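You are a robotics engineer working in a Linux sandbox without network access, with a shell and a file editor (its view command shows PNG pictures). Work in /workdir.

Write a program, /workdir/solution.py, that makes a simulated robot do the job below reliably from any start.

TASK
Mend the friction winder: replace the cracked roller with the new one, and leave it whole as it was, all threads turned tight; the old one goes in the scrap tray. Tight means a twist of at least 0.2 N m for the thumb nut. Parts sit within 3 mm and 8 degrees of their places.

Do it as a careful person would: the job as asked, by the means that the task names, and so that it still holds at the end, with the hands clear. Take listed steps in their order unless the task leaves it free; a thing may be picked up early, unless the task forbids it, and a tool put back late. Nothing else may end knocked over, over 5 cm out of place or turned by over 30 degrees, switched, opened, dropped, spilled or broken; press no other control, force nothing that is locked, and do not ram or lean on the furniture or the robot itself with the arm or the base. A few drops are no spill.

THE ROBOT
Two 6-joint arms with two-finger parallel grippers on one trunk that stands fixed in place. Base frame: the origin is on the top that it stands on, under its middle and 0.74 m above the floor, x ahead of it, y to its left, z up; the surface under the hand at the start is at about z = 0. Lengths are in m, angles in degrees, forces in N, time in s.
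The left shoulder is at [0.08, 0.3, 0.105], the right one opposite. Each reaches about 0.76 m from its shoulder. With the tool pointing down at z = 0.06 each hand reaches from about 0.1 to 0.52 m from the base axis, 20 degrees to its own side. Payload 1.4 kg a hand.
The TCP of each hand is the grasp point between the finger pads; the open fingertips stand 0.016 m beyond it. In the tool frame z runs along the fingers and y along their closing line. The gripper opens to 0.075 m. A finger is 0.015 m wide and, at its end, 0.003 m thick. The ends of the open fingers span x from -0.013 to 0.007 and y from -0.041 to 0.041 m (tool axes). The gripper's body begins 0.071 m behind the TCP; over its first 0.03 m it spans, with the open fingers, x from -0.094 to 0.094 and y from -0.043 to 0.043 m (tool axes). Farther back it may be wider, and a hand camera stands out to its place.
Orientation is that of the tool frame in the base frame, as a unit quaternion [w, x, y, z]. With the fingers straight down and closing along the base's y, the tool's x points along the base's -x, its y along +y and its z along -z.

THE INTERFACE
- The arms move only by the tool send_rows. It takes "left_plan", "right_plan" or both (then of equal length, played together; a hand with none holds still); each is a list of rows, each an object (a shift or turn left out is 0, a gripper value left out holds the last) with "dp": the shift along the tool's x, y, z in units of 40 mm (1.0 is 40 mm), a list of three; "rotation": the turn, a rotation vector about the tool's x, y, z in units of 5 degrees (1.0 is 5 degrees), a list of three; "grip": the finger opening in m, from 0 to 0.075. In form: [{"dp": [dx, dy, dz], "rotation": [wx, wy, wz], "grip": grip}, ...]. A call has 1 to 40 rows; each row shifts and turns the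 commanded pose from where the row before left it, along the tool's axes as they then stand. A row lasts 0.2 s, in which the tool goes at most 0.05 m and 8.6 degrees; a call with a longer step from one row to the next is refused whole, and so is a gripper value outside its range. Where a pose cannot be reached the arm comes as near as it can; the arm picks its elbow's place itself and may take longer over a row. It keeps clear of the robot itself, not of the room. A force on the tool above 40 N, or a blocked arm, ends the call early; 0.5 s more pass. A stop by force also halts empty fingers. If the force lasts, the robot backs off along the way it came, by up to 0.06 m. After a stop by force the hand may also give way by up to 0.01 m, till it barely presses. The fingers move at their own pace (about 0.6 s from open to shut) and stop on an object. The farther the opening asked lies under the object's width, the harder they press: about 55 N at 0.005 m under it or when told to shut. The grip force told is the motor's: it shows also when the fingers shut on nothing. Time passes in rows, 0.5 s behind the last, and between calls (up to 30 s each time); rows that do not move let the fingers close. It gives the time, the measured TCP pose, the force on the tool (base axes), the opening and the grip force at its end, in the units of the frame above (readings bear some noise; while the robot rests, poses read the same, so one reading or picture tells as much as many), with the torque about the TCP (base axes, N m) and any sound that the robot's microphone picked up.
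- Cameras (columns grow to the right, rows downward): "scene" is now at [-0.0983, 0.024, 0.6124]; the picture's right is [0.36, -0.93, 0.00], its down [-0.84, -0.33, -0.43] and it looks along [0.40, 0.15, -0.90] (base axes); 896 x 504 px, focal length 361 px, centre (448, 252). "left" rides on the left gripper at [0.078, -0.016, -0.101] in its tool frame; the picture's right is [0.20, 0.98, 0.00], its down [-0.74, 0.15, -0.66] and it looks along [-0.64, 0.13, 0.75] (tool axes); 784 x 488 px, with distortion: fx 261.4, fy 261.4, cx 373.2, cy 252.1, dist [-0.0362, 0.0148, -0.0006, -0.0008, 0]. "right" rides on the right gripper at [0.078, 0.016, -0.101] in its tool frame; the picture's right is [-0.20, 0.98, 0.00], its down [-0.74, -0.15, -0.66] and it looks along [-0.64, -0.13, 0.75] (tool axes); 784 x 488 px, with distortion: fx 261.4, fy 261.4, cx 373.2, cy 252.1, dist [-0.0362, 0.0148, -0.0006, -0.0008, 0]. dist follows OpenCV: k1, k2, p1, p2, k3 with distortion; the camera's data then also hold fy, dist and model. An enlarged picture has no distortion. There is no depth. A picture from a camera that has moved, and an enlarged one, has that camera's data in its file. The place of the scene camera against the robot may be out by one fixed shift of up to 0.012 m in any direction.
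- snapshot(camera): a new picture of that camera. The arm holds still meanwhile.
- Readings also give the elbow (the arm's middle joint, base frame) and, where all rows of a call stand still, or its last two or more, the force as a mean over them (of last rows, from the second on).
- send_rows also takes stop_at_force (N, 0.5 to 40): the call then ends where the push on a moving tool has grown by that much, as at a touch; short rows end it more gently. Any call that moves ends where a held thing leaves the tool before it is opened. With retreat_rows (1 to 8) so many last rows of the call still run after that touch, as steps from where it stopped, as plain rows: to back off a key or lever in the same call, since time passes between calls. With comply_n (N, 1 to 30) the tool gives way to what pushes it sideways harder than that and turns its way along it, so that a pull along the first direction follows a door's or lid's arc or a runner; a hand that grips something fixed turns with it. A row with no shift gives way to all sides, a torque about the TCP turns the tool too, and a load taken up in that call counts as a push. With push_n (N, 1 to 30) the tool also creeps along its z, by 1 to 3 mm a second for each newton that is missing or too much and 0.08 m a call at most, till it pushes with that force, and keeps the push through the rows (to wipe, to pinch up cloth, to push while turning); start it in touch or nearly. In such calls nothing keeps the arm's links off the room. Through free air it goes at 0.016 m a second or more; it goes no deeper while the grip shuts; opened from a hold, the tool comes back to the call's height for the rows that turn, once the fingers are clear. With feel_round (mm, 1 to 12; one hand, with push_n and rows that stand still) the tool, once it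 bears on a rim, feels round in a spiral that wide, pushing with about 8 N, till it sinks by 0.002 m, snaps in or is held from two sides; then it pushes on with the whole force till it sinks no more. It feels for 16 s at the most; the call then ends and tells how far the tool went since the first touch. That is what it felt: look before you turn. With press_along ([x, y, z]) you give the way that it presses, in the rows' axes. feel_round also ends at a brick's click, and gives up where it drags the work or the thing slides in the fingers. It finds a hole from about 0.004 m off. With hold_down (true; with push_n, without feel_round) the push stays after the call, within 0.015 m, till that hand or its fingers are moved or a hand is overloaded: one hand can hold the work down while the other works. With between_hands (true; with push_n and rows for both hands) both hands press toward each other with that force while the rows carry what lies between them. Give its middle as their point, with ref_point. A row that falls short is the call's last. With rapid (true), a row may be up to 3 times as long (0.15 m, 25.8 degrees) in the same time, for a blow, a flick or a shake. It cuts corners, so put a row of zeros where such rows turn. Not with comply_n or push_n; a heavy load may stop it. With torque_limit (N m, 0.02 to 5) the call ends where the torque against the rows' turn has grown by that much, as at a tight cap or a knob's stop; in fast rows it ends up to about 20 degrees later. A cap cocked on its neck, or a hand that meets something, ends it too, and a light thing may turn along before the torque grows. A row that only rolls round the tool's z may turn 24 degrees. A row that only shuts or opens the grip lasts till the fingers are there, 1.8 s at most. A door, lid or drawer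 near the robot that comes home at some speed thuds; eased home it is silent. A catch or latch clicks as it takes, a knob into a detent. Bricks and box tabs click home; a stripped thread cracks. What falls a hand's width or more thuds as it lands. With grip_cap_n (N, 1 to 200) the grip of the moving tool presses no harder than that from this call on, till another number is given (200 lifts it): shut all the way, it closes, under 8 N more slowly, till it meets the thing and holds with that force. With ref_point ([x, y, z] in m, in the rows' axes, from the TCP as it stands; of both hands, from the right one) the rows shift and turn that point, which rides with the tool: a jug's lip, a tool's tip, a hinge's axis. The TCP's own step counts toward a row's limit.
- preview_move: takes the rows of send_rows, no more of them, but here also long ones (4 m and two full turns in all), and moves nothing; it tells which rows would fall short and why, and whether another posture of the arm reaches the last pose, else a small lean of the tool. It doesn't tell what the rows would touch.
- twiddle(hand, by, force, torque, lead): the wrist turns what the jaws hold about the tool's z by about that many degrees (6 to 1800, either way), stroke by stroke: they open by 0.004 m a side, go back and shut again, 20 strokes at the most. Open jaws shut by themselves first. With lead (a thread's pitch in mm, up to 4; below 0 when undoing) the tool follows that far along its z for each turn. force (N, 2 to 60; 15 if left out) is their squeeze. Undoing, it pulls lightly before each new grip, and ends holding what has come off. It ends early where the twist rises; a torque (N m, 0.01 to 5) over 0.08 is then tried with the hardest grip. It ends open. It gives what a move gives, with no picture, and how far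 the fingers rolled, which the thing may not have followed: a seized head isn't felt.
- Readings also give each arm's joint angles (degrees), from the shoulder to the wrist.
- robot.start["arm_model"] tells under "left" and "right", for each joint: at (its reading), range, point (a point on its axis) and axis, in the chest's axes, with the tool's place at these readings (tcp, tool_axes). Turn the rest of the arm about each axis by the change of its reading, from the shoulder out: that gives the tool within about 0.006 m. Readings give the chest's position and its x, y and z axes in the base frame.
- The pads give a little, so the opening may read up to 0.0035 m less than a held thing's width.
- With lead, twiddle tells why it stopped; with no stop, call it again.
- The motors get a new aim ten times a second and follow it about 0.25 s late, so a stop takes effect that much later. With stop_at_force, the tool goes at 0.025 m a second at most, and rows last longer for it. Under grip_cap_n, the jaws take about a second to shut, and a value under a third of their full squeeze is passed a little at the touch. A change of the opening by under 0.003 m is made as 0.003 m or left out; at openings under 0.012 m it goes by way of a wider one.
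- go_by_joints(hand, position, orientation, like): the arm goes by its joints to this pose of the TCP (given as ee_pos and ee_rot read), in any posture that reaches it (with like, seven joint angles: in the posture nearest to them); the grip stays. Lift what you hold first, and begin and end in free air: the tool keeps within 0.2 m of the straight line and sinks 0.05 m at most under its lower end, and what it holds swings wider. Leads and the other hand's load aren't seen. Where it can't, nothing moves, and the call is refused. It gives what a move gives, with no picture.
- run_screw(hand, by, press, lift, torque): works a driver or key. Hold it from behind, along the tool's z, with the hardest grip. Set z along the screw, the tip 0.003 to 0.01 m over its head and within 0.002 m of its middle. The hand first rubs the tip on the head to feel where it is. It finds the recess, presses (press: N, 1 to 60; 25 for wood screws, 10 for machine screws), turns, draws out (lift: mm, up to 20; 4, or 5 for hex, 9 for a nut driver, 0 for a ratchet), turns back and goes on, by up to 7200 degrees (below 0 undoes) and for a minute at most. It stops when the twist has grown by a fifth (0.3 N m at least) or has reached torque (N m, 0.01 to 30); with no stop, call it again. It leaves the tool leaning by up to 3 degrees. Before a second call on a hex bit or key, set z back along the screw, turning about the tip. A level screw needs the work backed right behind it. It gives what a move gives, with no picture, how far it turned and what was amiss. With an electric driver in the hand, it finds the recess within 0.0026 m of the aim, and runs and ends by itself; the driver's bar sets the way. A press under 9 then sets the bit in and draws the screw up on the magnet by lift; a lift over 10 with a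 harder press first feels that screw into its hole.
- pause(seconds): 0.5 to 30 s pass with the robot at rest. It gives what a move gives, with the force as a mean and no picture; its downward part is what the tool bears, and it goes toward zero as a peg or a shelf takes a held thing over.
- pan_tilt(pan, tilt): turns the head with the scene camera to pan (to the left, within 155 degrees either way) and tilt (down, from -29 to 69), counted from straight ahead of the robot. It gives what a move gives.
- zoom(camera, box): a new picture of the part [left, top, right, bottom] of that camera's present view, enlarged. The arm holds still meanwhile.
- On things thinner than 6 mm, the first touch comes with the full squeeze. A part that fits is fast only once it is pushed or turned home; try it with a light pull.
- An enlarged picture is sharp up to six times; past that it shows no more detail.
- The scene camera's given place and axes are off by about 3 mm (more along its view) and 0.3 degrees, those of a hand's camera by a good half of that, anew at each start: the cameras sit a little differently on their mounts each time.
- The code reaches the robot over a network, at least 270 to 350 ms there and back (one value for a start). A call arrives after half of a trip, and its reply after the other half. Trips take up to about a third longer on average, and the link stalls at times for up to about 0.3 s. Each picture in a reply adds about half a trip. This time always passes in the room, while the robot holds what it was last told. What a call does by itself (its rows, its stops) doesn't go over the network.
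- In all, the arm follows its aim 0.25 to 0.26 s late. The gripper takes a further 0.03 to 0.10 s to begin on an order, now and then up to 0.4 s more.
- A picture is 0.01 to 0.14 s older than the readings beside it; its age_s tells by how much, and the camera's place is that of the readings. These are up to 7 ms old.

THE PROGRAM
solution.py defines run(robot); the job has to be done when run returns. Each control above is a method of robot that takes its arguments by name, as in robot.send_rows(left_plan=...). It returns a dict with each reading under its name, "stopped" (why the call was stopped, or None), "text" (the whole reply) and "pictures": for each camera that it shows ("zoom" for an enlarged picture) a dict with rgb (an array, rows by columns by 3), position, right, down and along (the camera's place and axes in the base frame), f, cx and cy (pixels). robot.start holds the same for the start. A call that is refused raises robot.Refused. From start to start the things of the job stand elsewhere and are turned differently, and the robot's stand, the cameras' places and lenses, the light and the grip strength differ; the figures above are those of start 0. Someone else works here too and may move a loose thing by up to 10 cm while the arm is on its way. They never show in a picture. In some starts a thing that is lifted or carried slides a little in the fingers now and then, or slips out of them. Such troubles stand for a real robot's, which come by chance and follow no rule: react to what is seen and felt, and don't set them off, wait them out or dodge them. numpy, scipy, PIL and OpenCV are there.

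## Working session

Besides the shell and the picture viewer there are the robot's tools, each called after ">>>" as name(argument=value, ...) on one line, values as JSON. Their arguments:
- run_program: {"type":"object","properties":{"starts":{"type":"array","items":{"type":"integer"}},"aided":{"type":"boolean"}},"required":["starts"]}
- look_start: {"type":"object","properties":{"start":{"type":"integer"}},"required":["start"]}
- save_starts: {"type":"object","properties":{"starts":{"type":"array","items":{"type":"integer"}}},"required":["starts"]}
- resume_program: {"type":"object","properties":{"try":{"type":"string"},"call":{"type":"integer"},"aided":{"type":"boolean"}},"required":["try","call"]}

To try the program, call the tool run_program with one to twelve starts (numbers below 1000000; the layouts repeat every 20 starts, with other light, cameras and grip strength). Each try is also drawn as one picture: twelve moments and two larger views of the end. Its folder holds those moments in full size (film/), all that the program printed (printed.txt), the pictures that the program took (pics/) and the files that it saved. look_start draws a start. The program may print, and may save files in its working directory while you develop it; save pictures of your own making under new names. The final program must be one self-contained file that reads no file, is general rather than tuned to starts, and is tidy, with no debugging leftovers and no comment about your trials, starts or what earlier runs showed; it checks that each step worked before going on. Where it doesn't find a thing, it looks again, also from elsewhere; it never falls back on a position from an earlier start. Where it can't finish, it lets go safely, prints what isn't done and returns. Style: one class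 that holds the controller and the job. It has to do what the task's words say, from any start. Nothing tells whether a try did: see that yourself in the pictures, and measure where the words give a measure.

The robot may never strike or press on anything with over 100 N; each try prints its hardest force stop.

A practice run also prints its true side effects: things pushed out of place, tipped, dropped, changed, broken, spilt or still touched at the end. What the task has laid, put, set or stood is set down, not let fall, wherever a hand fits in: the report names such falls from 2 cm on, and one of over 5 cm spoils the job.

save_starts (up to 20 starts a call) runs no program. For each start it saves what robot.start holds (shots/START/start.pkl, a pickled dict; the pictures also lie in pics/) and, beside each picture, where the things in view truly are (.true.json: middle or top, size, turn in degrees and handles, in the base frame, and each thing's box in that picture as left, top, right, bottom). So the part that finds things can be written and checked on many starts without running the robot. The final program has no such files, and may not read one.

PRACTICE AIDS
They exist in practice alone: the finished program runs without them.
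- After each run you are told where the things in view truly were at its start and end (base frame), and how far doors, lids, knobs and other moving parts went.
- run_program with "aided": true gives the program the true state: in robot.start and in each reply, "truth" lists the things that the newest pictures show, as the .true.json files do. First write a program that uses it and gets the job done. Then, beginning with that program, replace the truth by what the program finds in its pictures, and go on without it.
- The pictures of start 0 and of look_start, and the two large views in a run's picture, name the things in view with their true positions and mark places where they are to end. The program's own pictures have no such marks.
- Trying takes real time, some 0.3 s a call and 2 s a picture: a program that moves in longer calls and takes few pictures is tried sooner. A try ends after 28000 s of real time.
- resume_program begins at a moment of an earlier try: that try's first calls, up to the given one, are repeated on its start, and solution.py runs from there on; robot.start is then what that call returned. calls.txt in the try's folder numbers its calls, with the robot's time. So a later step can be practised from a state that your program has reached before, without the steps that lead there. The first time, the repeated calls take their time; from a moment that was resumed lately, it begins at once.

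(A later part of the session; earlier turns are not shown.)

View /tmp/s.png

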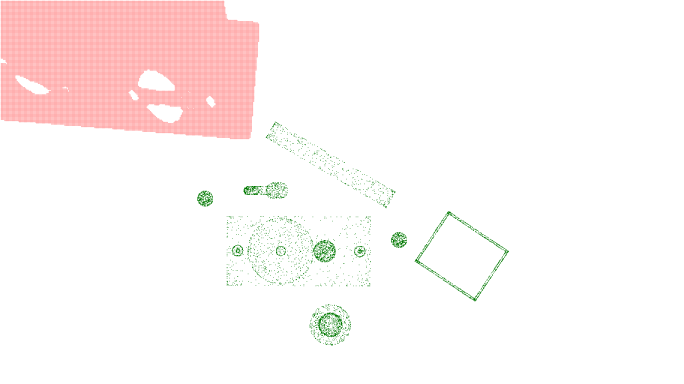

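```bash
cd /workdir && cat src/[a-y]_*.py > solution.py && python3 dev/lint.py solution.py && python3 -c "import solution" && wc solution.py && grep -n "open(\|pickle\|truth\|imwrite\|start[0-9]" solution.py; sed -n 100,141p src/a_geom.py; sed -n 180,366p src/a_geom.py; md5sum solution.py; ls -la --time-style=full-iso runs/045_start129/v000.png runs/045_start129/views.pkl runs/045_start129/film.png
```

```text
unknown attrs set() | unused methods {'mend'} | unused attrs set()
unused globals {'run'}
long lines []
 1471  8980 76802 solution.py
    areas = norm(np.cross(faces[:, 1] - faces[:, 0], faces[:, 2] - faces[:, 0]), axis=1) / 2
    faces = faces[random.choice(len(faces), 30 + min(int(areas.sum() / grain), most), p=areas / areas.sum())]
    return np.vstack([hull, np.einsum("nk,nkd->nd", random.dirichlet([0.5] * 3, len(faces)), faces)])


def shape(*pieces, fine=True):
    """Joins pieces to a shape: rings, lines and flanks show as edges, hulls hide things, clouds give distances."""
    joined = {key: [item for piece in pieces for item in piece.get(key, [])]
              for key in ("rings", "lines", "flanks", "hulls")}
    corners = np.vstack(joined["hulls"])
    return SimpleNamespace(planes=[np.unique(ConvexHull(hull).equations.round(5), axis=0)
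                                   for hull in joined["hulls"]],
                           cloud=np.vstack([skin(hull, 15, 500) for hull in joined["hulls"]]),
                           fine_cloud=fine and np.vstack([skin(hull, 3, 20000) for hull in joined["hulls"]]),
                           corners=corners, middle=(corners.min(0) + corners.max(0)) / 2,
                           span=np.ptp(corners, axis=0).max(), **joined)


def turned(profile, y=0.0, rings=()):
    """A round piece from its (height, radius) profile, with the rings that show on it."""
    around = np.linspace(0, 2 * np.pi, 20, endpoint=False)
    steps = [(low, high) for low, high in pairwise(profile) if high[0] > low[0]]
    return {"rings": [(y, z, radius) for z, radius in rings],
            "flanks": [(y, *low, *high) for low, high in steps],
            "hulls": [np.vstack([np.c_[radius * np.cos(around), y + radius * np.sin(around),
                                       np.full(20, z)] for z, radius in step]) for step in steps]}


def block(x_range, y_range, z_range, edges_at=()):
    """A box with its outline showing at the given heights."""
    outline = [(x_range[i], y_range[j]) for i, j in ((0, 0), (1, 0), (1, 1), (0, 1))]
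    return {"lines": [((*outline[i - 1], z), (*outline[i], z)) for z in edges_at for i in range(4)],
            "hulls": [np.array([(*corner, z) for corner in outline for z in z_range], float)]}


def tray_shape(height):
    """The four walls of a tray."""
    return shape(*[block(x, y, (0, height)) for x, y in (((-50, -47), (-60, 60)), ((47, 50), (-60, 60)),
                                                         ((-50, 50), (-60, -57)), ((-50, 50), (57, 60)))])


@cache

def hidden(things, eye, points):
    """Which of the points one of the things hides from eye."""
    result = np.zeros(len(points), bool)
    for thing in things:
        local = place(inv(thing.pose), points)
        local_eye = place(inv(thing.pose), eye)
        rays = local_eye - local
        for planes in [planes for planes in thing.shape.planes if (planes @ (*local_eye, 1)).max() > 2]:
            depth = -(local @ planes[:, :3].T + planes[:, 3] + getattr(thing, "margin", 0.15))
            rate = rays @ planes[:, :3].T
            crossing = depth / np.where(np.abs(rate) < 1e-9, 1e-9, rate)
            result |= (np.where(rate < 0, crossing, 0).max(1).clip(0)
                       < np.where(rate >= 0, crossing, 1).min(1).clip(None, 1))
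    return result


# ---------------------------------------------------------------- pictures


def pixels(view, points):
    """Where world points lie in the picture."""
    local = (np.asarray(points, float) - view.pose[:3, 3]) @ view.pose[:3, :3]
    return local[..., :2] / np.maximum(local[..., 2:], 1.0) * view.f + view.centre


def in_picture(view, spots, border=5):
    return np.all((spots >= border) & (spots < np.array(view.size) - border), axis=-1)


def visible_edges(view, things, others, spacing):
    """The world points and directions of the things' edges that show in the picture."""
    eye = view.pose[:3, 3]
    found = [(thing.pose, *edge_points(thing.shape, place(inv(thing.pose), eye), spacing)) for thing in things]
    points = np.vstack([place(at, local) for at, local, _ in found])
    ways = np.vstack([way @ at[:3, :3].T for at, _, way in found])
    shown = in_picture(view, pixels(view, points))
    shown[shown] = ~hidden(things + others, eye, points[shown])
    return points[shown], ways[shown]


def edge_normals(view, points, ways):
    along = pixels(view, points + 0.1 * ways) - pixels(view, points)
    return along[..., ::-1] * (1, -1) / (norm(along, axis=-1, keepdims=True) + 1e-9)


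def edge_offsets(view, spots, normals, blur):
    """How far along each normal the picture's edge lies, and how sure that is (0 to 1)."""
    steps = np.arange(-int(3 * blur) - 2, int(3 * blur) + 2.1, 0.5)
    grid = spots[:, None] + steps[None, :, None] * normals[:, None]
    along = (normals[:, ::-1] * (1, -1))[:, None]
    profile = sum(cv2.remap(view.smooth, (grid + side * along).astype(np.float32), None, cv2.INTER_LINEAR,
                            borderMode=cv2.BORDER_REPLICATE) for side in (-1.5, 0, 1.5)) / 3
    slope = norm(profile[:, 2:] - profile[:, :-2], axis=2)
    before, middle, after = slope[:, :-2], slope[:, 1:-1], slope[:, 2:]
    distance = steps[2:-2] + 0.25 * (before - after) / np.minimum(before - 2 * middle + after, -1e-6)
    peak = (middle > before) & (middle >= after) & (middle > 3.5)
    weight = peak * np.minimum(middle / 14, 1) * np.exp(-0.5 * (distance / blur) ** 2)
    total = weight.sum(1)
    return (weight * distance).sum(1) / (total + 1e-9), np.minimum(total, 1)


def align(view, things, others, pivot, spread, start=None, blurs=(5, 3.5, 2.5, 1.7, 1.2, 1, 1), spacing=1.5):
    """Moves the things as one till their edges lie on the picture's.

    spread is how far they may shift along and turn about the pivot's axes. Returns that
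    motion in the world, the share of the edges that was found, and the number of edge points.
    """
    change = np.zeros(6) if start is None else np.array(start, float)
    for stage, blur in enumerate(blurs):
        if stage % 2 == 0:
            motion = pivot @ pose(change[:3], change[3:]) @ inv(pivot)
            moved = [SimpleNamespace(shape=thing.shape, pose=motion @ thing.pose) for thing in things]
            points, ways = visible_edges(view, moved, others, spacing)
            if len(points) < 12:
                return SimpleNamespace(motion=np.eye(4), change=change, score=0.0, count=0)
            back = inv(motion @ pivot)
            local, ways = place(back, points), ways @ back[:3, :3].T
        for _ in range(2):
            at = pivot @ pose(change[:3], change[3:])
            spots = pixels(view, place(at, local))
            normals = edge_normals(view, place(at, local), ways @ at[:3, :3].T)
            error, sure = edge_offsets(view, spots, normals, blur)
            trials = [pivot @ pose(tried[:3], tried[3:]) for tried in change + 0.01 * np.eye(6)]
            slopes = np.array([((pixels(view, place(trial, local)) - spots) * normals).sum(1) / 0.01
                               for trial in trials])
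            weighted = slopes * sure / (1.5 * blur) ** 2
            prior = 1 / np.square(spread)
            change += np.linalg.solve(weighted @ slopes.T + np.diag(prior), weighted @ error - prior * change)
    return SimpleNamespace(motion=pivot @ pose(change[:3], change[3:]) @ inv(pivot), change=change,
                           score=float(sure.mean()), count=len(sure))


def edge_maps(view, blur):
    """For eight edge directions: how near each pixel is to such an edge (0 to 1)."""
    across, down = (cv2.Sobel(view.smooth, cv2.CV_32F, *order) / 8 for order in ((1, 0), (0, 1)))
    whole = np.sqrt((across ** 2 + down ** 2).sum(2))
    maps = []
    for angle in np.arange(8) * np.pi / 8:
        slope = norm(across * np.float32(np.cos(angle)) + down * np.float32(np.sin(angle)), axis=2)
        strength = np.clip((slope - 3) / 10, 0, 1) * (slope > 0.92 * whole)
        maps.append(cv2.GaussianBlur(cv2.dilate(strength, np.ones((blur, blur))), (0, 0), blur / 3))
    return np.array(maps)


def search(view, things, others, pivot, spread, blur=7, draws=12000, keep=6):
    """Like align, but tries many starts first, for things whose place is only roughly known."""
    points, ways = visible_edges(view, things, others, 1.5)
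    if len(points) < 12:
        return align(view, things, others, pivot, spread)
    random = np.random.default_rng(0)
    chosen = random.permutation(len(points))[:140]
    local = place(inv(pivot), points[chosen])
    ends = place(inv(pivot), points[chosen] + 0.1 * ways[chosen])
    if blur not in view.maps:
        view.maps[blur] = edge_maps(view, blur)
    maps = view.maps[blur]

    def scores(changes):
        turns = Rotation.from_rotvec(changes[:, 3:], degrees=True).as_matrix().transpose(0, 2, 1)
        spots, next_spots = (pixels(view, place(pivot, source @ turns + changes[:, None, :3]))
                             for source in (local, ends))
        along = next_spots - spots
        direction = np.rint(np.arctan2(-along[..., 0], along[..., 1]) * 8 / np.pi).astype(int) % 8
        index = np.clip(np.rint(spots).astype(int), 0, np.array(view.size) - 1)
        return (maps[direction, index[..., 1], index[..., 0]] * in_picture(view, spots)).mean(1)

    changes = random.normal(size=(draws, 6)) * spread
    merit = np.concatenate([scores(batch) for batch in np.array_split(changes, 1 + draws // 3000)])
    best = changes[np.argsort(-merit)[:60]]
    for scale in (0.2, 0.12, 0.07, 0.04):
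        trials = best[:, None] + random.normal(size=(len(best), 50, 6)) * spread * scale
        trials[:, 0] = best
        merit = scores(trials.reshape(-1, 6)).reshape(len(best), 50)
        best = trials[np.arange(len(best)), merit.argmax(1)]
    fits = [align(view, things, others, pivot, spread, start, blurs=(3.5, 2.5, 1.7, 1.2, 1))
            for start in best[np.argsort(-merit.max(1))[:keep]]]
    most = max(fit.count for fit in fits)
    return max(fits, key=lambda fit: fit.score * min(1.0, fit.count / (0.8 * most + 1)))


def tints(view, height=0.0):
    """The picture on the TABLE grid at this height, as log red and blue to green, and log green.

    They are counted from the table's own values, which takes out the light and the camera's cast.
    """
    spots = pixels(view, TABLE + (0, 0, height))
    red, green, blue = np.moveaxis(cv2.remap(view.smooth, spots.astype(np.float32), None, cv2.INTER_LINEAR), -1, 0) + 4
    values = np.log(np.stack([red / green, blue / green, green]))
    wood = in_picture(view, spots) & (values[0] > 0.08) & (values[0] < 0.45) & (values[1] < -0.18) & (values[2] > 4)
    return np.where(in_picture(view, spots), values - np.median(values[:, wood], axis=1)[:, None, None], np.nan)


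def showing(colour, view, height=0.0):
    """The cells of the TABLE grid, at this height, that have this colour in the picture."""
    red, blue, _ = tints(view, height)
    reds, blues, fall = colour
    return (red > reds[0]) & (red < reds[1]) & (blue > blues[0] - fall * red) & (blue < blues[1] - fall * red)


def patches(mask, gap, least):
    """The poses of the larger patches of a mask on the TABLE grid, with y along their longer side."""
    closed = cv2.morphologyEx(cv2.morphologyEx(mask.astype(np.uint8), cv2.MORPH_OPEN, np.ones((2, 2))),
                              cv2.MORPH_CLOSE, np.ones((gap // CELL, gap // CELL)))
    count, labels, stats, _ = cv2.connectedComponentsWithStats(closed)
    found = []
    for label in sorted(range(1, count), key=lambda label: -stats[label, cv2.CC_STAT_AREA]):
        if stats[label, cv2.CC_STAT_AREA] * CELL ** 2 >= least:
            centre, sides, angle = cv2.minAreaRect(TABLE[labels == label][:, :2].astype(np.float32))
            found.append(SimpleNamespace(pose=upright((*centre, 0), angle + 90 * (sides[0] > sides[1])),
                                         sides=sorted(sides)))
    return found


def standing_out(mask, eye, thing):
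    """How much more of a mask on the TABLE grid lies behind the thing, as seen from eye, than just around it."""
    near = norm(TABLE[..., :2] - thing.pose[:2, 3], axis=2) < thing.shape.span + 60
    behind = np.zeros(mask.shape, np.uint8)
    behind[near] = hidden([thing], eye, TABLE[near])
    around = cv2.dilate(behind, np.ones((7, 7))) > behind
    return mask[behind > 0].mean() - mask[around].mean() if behind.any() else 0.0


def cells(points):
    """The indices on the TABLE grid of the cells that these points lie over."""
    index = np.rint((np.asarray(points)[..., :2] - TABLE[0, 0, :2]) / CELL).astype(int)
    return tuple(np.moveaxis(np.clip(index, 0, np.array(TABLE.shape[:2]) - 1), -1, 0))
c350b54f4817dd513959cdf7fdaa18db  solution.py
-rw-r--r-- 1 agent agent 1584048 1970-01-01 00:00:00.000000000 +0000 runs/045_start129/film.png
-rw-r--r-- 1 agent agent  658411 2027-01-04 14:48:13.707181669 +0000 runs/045_start129/v000.png
-rw-r--r-- 1 agent agent  192506 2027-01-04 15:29:34.098185873 +0000 runs/045_start129/views.pkl
```

```bash
cd /workdir && ps aux --sort=-%cpu | head -5 | cut -c1-160; uptime; nproc; df -h /workdir | tail -1; ls -l --time-style=+%T runs/045_start129/v0[0-9]0.png runs/045_start129/v1[0-9]0.png | awk '{print $6,$7}' | tr '\n' ' ' | sed 's#runs/045_start129/##g'; cp solution.py final_v1.py
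```

```text
USER       PID %CPU %MEM    VSZ   RSS TTY      STAT START   TIME COMMAND
root         1  0.4  0.3  65664 13696 ?        S<Ll Jan03   4:51 /process_api --firecracker-init --addr 0.0.0.0:2024 --max-ws-buffer-size 32768 --block-local-co
root      8039  0.2  0.0      0     0 ?        I    14:27   0:08 [kdamond.0]
root        43  0.0  0.0      0     0 ?        SN   Jan03   0:10 [khugepaged]
 15:32:21 up 18:17,  0 users,  load average: 0.06, 0.02, 0.00
2
/dev/vda        252G   16G   67G  19% /
14:48:13 v000.png 14:49:13 v010.png 14:52:05 v020.png 14:57:13 v030.png 15:00:38 v040.png 15:04:55 v050.png 15:06:37 v060.png 15:07:44 v070.png 15:09:24 v080.png 15:10:39 v090.png 15:15:11 v100.png 15:19:01 v110.png 15:24:31 v120.png 15:27:19 v130.png 
```

>>> run_program(starts=[140,143,146,151,154,157])

```text
start 140: the program ran to its end; ended at 1454 s after 747 calls; force stops 0; side effects: none; picture: runs/046_start140/film.png
truly, at the start (base frame, m): drive wheel middle [0.27, 0.17, 0.04], turned -90.0 degrees; new roller middle [0.205, 0.355, 0.015], turned -102.0 degrees; bridge bar middle [0.27, 0.14, 0.044], turned -90.0 degrees; thumb nut middle [0.27, 0.242, 0.056], turned -90.0 degrees; thumb nut middle [0.27, 0.038, 0.056], turned -90.0 degrees; winder crank middle [0.27, 0.184, 0.077], turned -90.0 degrees; yarn cone middle [0.27, 0.096, 0.086], turned -90.0 degrees; winder scrap top [0.236, -0.122, 0.004], turned -67.0 degrees; yellow t-shirt middle [0.428, -0.386, 0.032], its own corners (two of the hem, then the upper outer ends) [[0.349, -0.39, 0.001], [0.421, -0.382, 0.001], [0.477, -0.484, 0.001], [0.373, -0.309, 0.001]], the middle of its top edge [0.512, -0.408, 0.005], 20% lying open; leaflet middle [0.53, 0.368, 0.133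], turned -90.0 degrees; winder base middle [0.27, 0.14, 0.032], turned -90.0 degrees; spares tray middle [0.205, 0.355, 0.006], turned -102.0 degrees; scrap tray middle [0.236, -0.122, 0.014], turned -67.0 degrees
truly, at the end (base frame, m): drive wheel middle [0.268, 0.17, 0.04], turned -89.0 degrees; bridge bar middle [0.268, 0.14, 0.044], turned -89.0 degrees; thumb nut middle [0.266, 0.242, 0.056], turned 73.0 degrees; thumb nut middle [0.27, 0.038, 0.056], turned 57.0 degrees; winder crank middle [0.268, 0.184, 0.077], turned -90.0 degrees; yarn cone middle [0.269, 0.096, 0.086], turned -165.0 degrees; cracked roller middle [0.239, -0.126, 0.015], turned -68.0 degrees; winder scrap top [0.236, -0.122, 0.004], turned -67.0 degrees; spares tray middle [0.205, 0.355, 0.006], turned -102.0 degrees; yellow t-shirt middle [0.428, -0.386, 0.032], its own corners (two of the hem, then the upper outer ends) [[0.349, -0.39, 0.001], [0.421, -0.382, 0.001], [0.477, -0.484, 0.001], [0.373, -0.309, 0.001]], the middle of its top edge [0.512, -0.408, 0.005], 20% lying open; leaflet middle [0.53, 0.368, 0.133], turned -90.0 degrees; winder base middle [0.268, 0.14, 0.032], turned -89.0 degrees
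The winder is mended.

start 143: the program ran to its end; ended at 1550 s after 806 calls; force stops 0; side effects: none; picture: runs/046_start143/film.png
truly, at the start (base frame, m): drive wheel middle [0.22, 0.17, 0.04], turned -90.0 degrees; new roller middle [0.212, 0.363, 0.015], turned -103.0 degrees; bridge bar middle [0.22, 0.14, 0.044], turned -90.0 degrees; thumb nut middle [0.22, 0.242, 0.056], turned -90.0 degrees; thumb nut middle [0.22, 0.038, 0.056], turned -90.0 degrees; winder crank middle [0.22, 0.184, 0.077], turned -90.0 degrees; yarn cone middle [0.22, 0.096, 0.086], turned -90.0 degrees; winder scrap top [0.217, -0.115, 0.004], turned -98.0 degrees; yellow t-shirt middle [0.378, -0.386, 0.032], its own corners (two of the hem, then the upper outer ends) [[0.299, -0.39, 0.001], [0.371, -0.382, 0.001], [0.427, -0.484, 0.001], [0.323, -0.309, 0.001]], the middle of its top edge [0.462, -0.408, 0.005], 20% lying open; leaflet middle [0.53, 0.299, 0.133], turned -96.0 degrees; spares tray middle [0.212, 0.363, 0.006], turned -103.0 degrees; winder base middle [0.22, 0.14, 0.032], turned -90.0 degrees; scrap tray middle [0.217, -0.115, 0.014], turned -98.0 degrees; mini skein middle [0.81, -0.3, 0.037], turned -70.0 degrees
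truly, at the end (base frame, m): drive wheel middle [0.219, 0.17, 0.04], turned -89.0 degrees; bridge bar middle [0.219, 0.14, 0.044], turned -90.0 degrees; thumb nut middle [0.219, 0.242, 0.056], turned 73.0 degrees; thumb nut middle [0.22, 0.038, 0.056], turned -26.0 degrees; winder crank middle [0.219, 0.184, 0.077], turned -90.0 degrees; yarn cone middle [0.219, 0.096, 0.086], turned -150.0 degrees; cracked roller middle [0.221, -0.12, 0.015], turned -68.0 degrees; winder scrap top [0.217, -0.115, 0.004], turned -98.0 degrees; spares tray middle [0.212, 0.363, 0.006], turned -103.0 degrees; yellow t-shirt middle [0.378, -0.386, 0.032], its own corners (two of the hem, then the upper outer ends) [[0.299, -0.39, 0.001], [0.371, -0.382, 0.001], [0.427, -0.484, 0.001], [0.323, -0.309, 0.001]], the middle of its top edge [0.462, -0.408, 0.005], 20% lying open; winder base middle [0.219, 0.14, 0.032], turned -90.0 degrees; scrap tray middle [0.217, -0.115, 0.014], turned -98.0 degrees
Mishap: the cone-end nut has left the fingers.
Mishap: the bar has left the fingers.
The winder is mended.

start 146: the program ran to its end; ended at 1585 s after 840 calls; force stops 0; side effects: none; picture: runs/046_start146/film.png
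truly, at the start (base frame, m): drive wheel middle [0.27, 0.17, 0.04], turned -90.0 degrees; bridge bar middle [0.27, 0.14, 0.044], turned -90.0 degrees; thumb nut middle [0.27, 0.242, 0.056], turned -90.0 degrees; thumb nut middle [0.27, 0.038, 0.056], turned -90.0 degrees; winder crank middle [0.27, 0.184, 0.077], turned -90.0 degrees; yarn cone middle [0.27, 0.096, 0.086], turned -90.0 degrees; winder scrap top [0.252, -0.106, 0.004], turned -64.0 degrees; yellow t-shirt middle [0.428, -0.386, 0.032], its own corners (two of the hem, then the upper outer ends) [[0.349, -0.39, 0.001], [0.421, -0.382, 0.001], [0.477, -0.484, 0.001], [0.373, -0.309, 0.001]], the middle of its top edge [0.512, -0.408, 0.005], 20% lying open; leaflet middle [0.527, 0.351, 0.133], turned -92.0 degrees; winder base middle [0.27, 0.14, 0.032], turned -90.0 degrees; spares tray middle [0.198, 0.372, 0.006], turned -103.0 degrees; scrap tray middle [0.252, -0.106, 0.014], turned -64.0 degrees
truly, at the end (base frame, m): drive wheel middle [0.271, 0.169, 0.04], turned -89.0 degrees; bridge bar middle [0.271, 0.139, 0.044], turned -90.0 degrees; thumb nut middle [0.27, 0.241, 0.056], turned -90.0 degrees; thumb nut middle [0.27, 0.037, 0.056], turned 68.0 degrees; winder crank middle [0.271, 0.183, 0.077], turned -90.0 degrees; yarn cone middle [0.27, 0.096, 0.086], turned -90.0 degrees; cracked roller middle [0.256, -0.109, 0.015], turned -63.0 degrees; winder scrap top [0.252, -0.106, 0.004], turned -64.0 degrees; spares tray middle [0.186, 0.374, 0.006], turned -108.0 degrees; yellow t-shirt middle [0.428, -0.386, 0.032], its own corners (two of the hem, then the upper outer ends) [[0.349, -0.39, 0.001], [0.421, -0.382, 0.001], [0.477, -0.484, 0.001], [0.373, -0.309, 0.001]], the middle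 of its top edge [0.512, -0.408, 0.005], 20% lying open; leaflet middle [0.527, 0.351, 0.133], turned -92.0 degrees
Mishap: the crank-end nut has left the fingers.
Mishap: the left hand was held up: it met something.
Mishap: the left hand was held up: it met something.
Mishap: the crank-end nut has left the fingers.
The winder is mended.

start 151: the program ran to its end; ended at 1353 s after 724 calls; force stops 0; side effects: none; picture: runs/046_start151/film.png
truly, at the start (base frame, m): drive wheel middle [0.27, 0.17, 0.04], turned -90.0 degrees; bridge bar middle [0.27, 0.14, 0.044], turned -90.0 degrees; thumb nut middle [0.27, 0.242, 0.056], turned -90.0 degrees; thumb nut middle [0.27, 0.038, 0.056], turned -90.0 degrees; winder crank middle [0.27, 0.184, 0.077], turned -90.0 degrees; yarn cone middle [0.27, 0.096, 0.086], turned -90.0 degrees; winder scrap top [0.191, -0.1, 0.004], turned -104.0 degrees; yellow t-shirt middle [0.428, -0.386, 0.032], its own corners (two of the hem, then the upper outer ends) [[0.349, -0.39, 0.001], [0.421, -0.382, 0.001], [0.477, -0.484, 0.001], [0.373, -0.309, 0.001]], the middle of its top edge [0.512, -0.408, 0.005], 20% lying open; leaflet middle [0.54, 0.278, 0.133], turned -70.0 degrees; winder base middle [0.27, 0.14, 0.032], turned -90.0 degrees; spares tray middle [0.2, 0.394, 0.006], turned -113.0 degrees; scrap tray middle [0.191, -0.1, 0.014], turned -104.0 degrees
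truly, at the end (base frame, m): drive wheel middle [0.271, 0.169, 0.04], turned -89.0 degrees; bridge bar middle [0.271, 0.138, 0.044], turned -89.0 degrees; thumb nut middle [0.27, 0.241, 0.056], turned 96.0 degrees; thumb nut middle [0.273, 0.037, 0.056], turned 64.0 degrees; winder crank middle [0.271, 0.183, 0.077], turned -90.0 degrees; yarn cone middle [0.272, 0.095, 0.086], turned -89.0 degrees; cracked roller middle [0.195, -0.105, 0.015], turned -72.0 degrees; winder scrap top [0.191, -0.1, 0.004], turned -104.0 degrees; spares tray middle [0.2, 0.394, 0.006], turned -113.0 degrees; yellow t-shirt middle [0.428, -0.386, 0.032], its own corners (two of the hem, then the upper outer ends) [[0.349, -0.39, 0.001], [0.421, -0.382, 0.001], [0.477, -0.484, 0.001], [0.373, -0.309, 0.001]], the middle of its top edge [0.512, -0.408, 0.005], 20% lying open; winder base middle [0.271, 0.139, 0.032], turned -89.0 degrees
The winder is mended.

start 154: the program ran to its end; ended at 1374 s after 711 calls; force stops 0; side effects: none; picture: runs/046_start154/film.png
truly, at the start (base frame, m): drive wheel middle [0.27, 0.07, 0.04], turned -90.0 degrees; new roller middle [0.276, 0.262, 0.015], turned -122.0 degrees; bridge bar middle [0.27, 0.04, 0.044], turned -90.0 degrees; thumb nut middle [0.27, 0.142, 0.056], turned -90.0 degrees; thumb nut middle [0.27, -0.062, 0.056], turned -90.0 degrees; winder crank middle [0.27, 0.084, 0.077], turned -90.0 degrees; yarn cone middle [0.27, -0.004, 0.086], turned -90.0 degrees; winder scrap top [0.287, -0.201, 0.004], turned -54.0 degrees; leaflet middle [0.53, 0.242, 0.133], turned -86.0 degrees; spares tray middle [0.276, 0.262, 0.006], turned -122.0 degrees; scrap tray middle [0.287, -0.201, 0.014],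 turned -54.0 degrees; yellow t-shirt middle [0.428, -0.486, 0.032], its own corners (two of the hem, then the upper outer ends) [[0.349, -0.49, 0.001], [0.421, -0.482, 0.001], [0.477, -0.584, 0.001], [0.373, -0.409, 0.001]], the middle of its top edge [0.512, -0.508, 0.005], 20% lying open; winder base middle [0.27, 0.04, 0.032], turned -90.0 degrees; yarn guide middle [0.787, 0.192, 0.224], slid to -0.0 (shut 0.0, open 0.012)
truly, at the end (base frame, m): drive wheel middle [0.269, 0.07, 0.04], turned -90.0 degrees; bridge bar middle [0.269, 0.041, 0.044], turned -90.0 degrees; thumb nut middle [0.268, 0.142, 0.056], turned 56.0 degrees; thumb nut middle [0.27, -0.062, 0.056], turned 64.0 degrees; winder crank middle [0.269, 0.084, 0.077], turned -90.0 degrees; yarn cone middle [0.269, -0.003, 0.086], turned 1.0 degrees; cracked roller middle [0.298, -0.218, 0.015], turned -64.0 degrees; winder scrap top [0.287, -0.201, 0.004], turned -54.0 degrees; yellow t-shirt middle [0.428, -0.486, 0.032], its own corners (two of the hem, then the upper outer ends) [[0.349, -0.49, 0.001], [0.421, -0.482, 0.001], [0.477, -0.584, 0.001], [0.373, -0.409, 0.001]], the middle of its top edge [0.512, -0.508, 0.005], 20% lying open; spares tray middle [0.276, 0.262, 0.006], turned -122.0 degrees; scrap tray middle [0.287, -0.201, 0.014], turned -54.0 degrees
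truly, parts that move: yarn guide slides from 0 (shut) to 12 (open) mm: -0 at the start, -0 to -0 on the way, -0 at the end
The winder is mended.

start 157: the program ran to its end; ended at 1458 s after 797 calls; force stops 0; side effects: none; picture: runs/046_start157/film.png
truly, at the start (base frame, m): drive wheel middle [0.27, 0.17, 0.04], turned -90.0 degrees; new roller middle [0.268, 0.359, 0.015], turned -70.0 degrees; bridge bar middle [0.27, 0.14, 0.044], turned -90.0 degrees; thumb nut middle [0.27, 0.242, 0.056], turned -90.0 degrees; thumb nut middle [0.27, 0.038, 0.056], turned -90.0 degrees; winder crank middle [0.27, 0.184, 0.077], turned -90.0 degrees; yarn cone middle [0.27, 0.096, 0.086], turned -90.0 degrees; winder scrap top [0.238, -0.109, 0.004], turned -81.0 degrees; yellow t-shirt middle [0.428, -0.386, 0.032], its own corners (two of the hem, then the upper outer ends) [[0.349, -0.39, 0.001], [0.421, -0.382, 0.001], [0.477, -0.484, 0.001], [0.373, -0.309, 0.001]], the middle of its top edge [0.512, -0.408, 0.005], 20% lying open; leaflet middle [0.517, 0.359, 0.133], turned -92.0 degrees; spares tray middle [0.268, 0.359, 0.006], turned -70.0 degrees; winder base middle [0.27, 0.14, 0.032], turned -90.0 degrees; scrap tray middle [0.238, -0.109, 0.014], turned -81.0 degrees
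truly, at the end (base frame, m): drive wheel middle [0.269, 0.168, 0.04], turned -89.0 degrees; bridge bar middle [0.269, 0.138, 0.044], turned -90.0 degrees; thumb nut middle [0.268, 0.24, 0.056], turned -118.0 degrees; thumb nut middle [0.269, 0.036, 0.056], turned 72.0 degrees; winder crank middle [0.269, 0.182, 0.077], turned -91.0 degrees; yarn cone middle [0.269, 0.095, 0.086], turned -28.0 degrees; cracked roller middle [0.244, -0.116, 0.015], turned -65.0 degrees; winder scrap top [0.238, -0.109, 0.004], turned -81.0 degrees; spares tray middle [0.268, 0.359, 0.006], turned -70.0 degrees; yellow t-shirt middle [0.428, -0.386, 0.032], its own corners (two of the hem, then the upper outer ends) [[0.349, -0.39, 0.001], [0.421, -0.382, 0.001], [0.477, -0.484, 0.001], [0.373, -0.309, 0.001]], the middle of its top edge [0.512, -0.408, 0.005], 20% lying open; leaflet middle [0.517, 0.359, 0.133], turned -92.0 degrees
Mishap: the crank-end nut has left the fingers.
The winder is mended.
```

```bash
cd /workdir; ls runs/046_start146 runs/046_start146/film; ls runs/046_start146/pics | tail -4; grep -n -i "left the\|slip\|leaves\|thud\|leant" runs/046_start1*/calls.txt | cut -c1-260 | head -20; head -c 600 runs/046_start146/calls.txt; python3 -c "
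import cv2; print(cv2.imread('runs/046_start146/film.png').shape)"
```

```text
runs/046_start146:
calls.txt
film
film.png
pics
printed.txt
solution.py

runs/046_start146/film:
00_0s.png
01_54s.png
02_94s.png
03_150s.png
04_252s.png
05_363s.png
06_565s.png
07_735s.png
08_906s.png
09_1134s.png
10_1326s.png
11_1585s.png
900_zoom.json
900_zoom.png
901_zoom.json
901_zoom.png
1 1.1 s send_rows
2 7.0 s send_rows
3 8.3 s send_rows
4 14.2 s send_rows
5 15.5 s pan_tilt
6 15.8 s zoom
7 16.3 s zoom
8 18.8 s zoom
9 25.2 s send_rows
10 25.5 s zoom
11 26.4 s zoom
12 30.5 s send_rows
13 30.8 s zoom
14 37.0 s send_rows
15 37.4 s zoom
16 40.7 s send_rows
17 41.0 s zoom
18 43.2 s send_rows
19 44.6 s send_rows
20 46.0 s send_rows
21 47.2 s send_rows
22 48.4 s send_rows
23 49.7 s send_rows
24 51.1 s send_rows
25 52.5 s send_rows
26 53.5 s send_rows
27 53.8 s zoom
28 54.4 s zoom
29 58.2 s send_rows
30 58.5 s zoom
31 59.9 s send_rows
32 61.0 s send_rows
33 62.4 s send_rows
34 63.8 (1000, 1280, 3)
```

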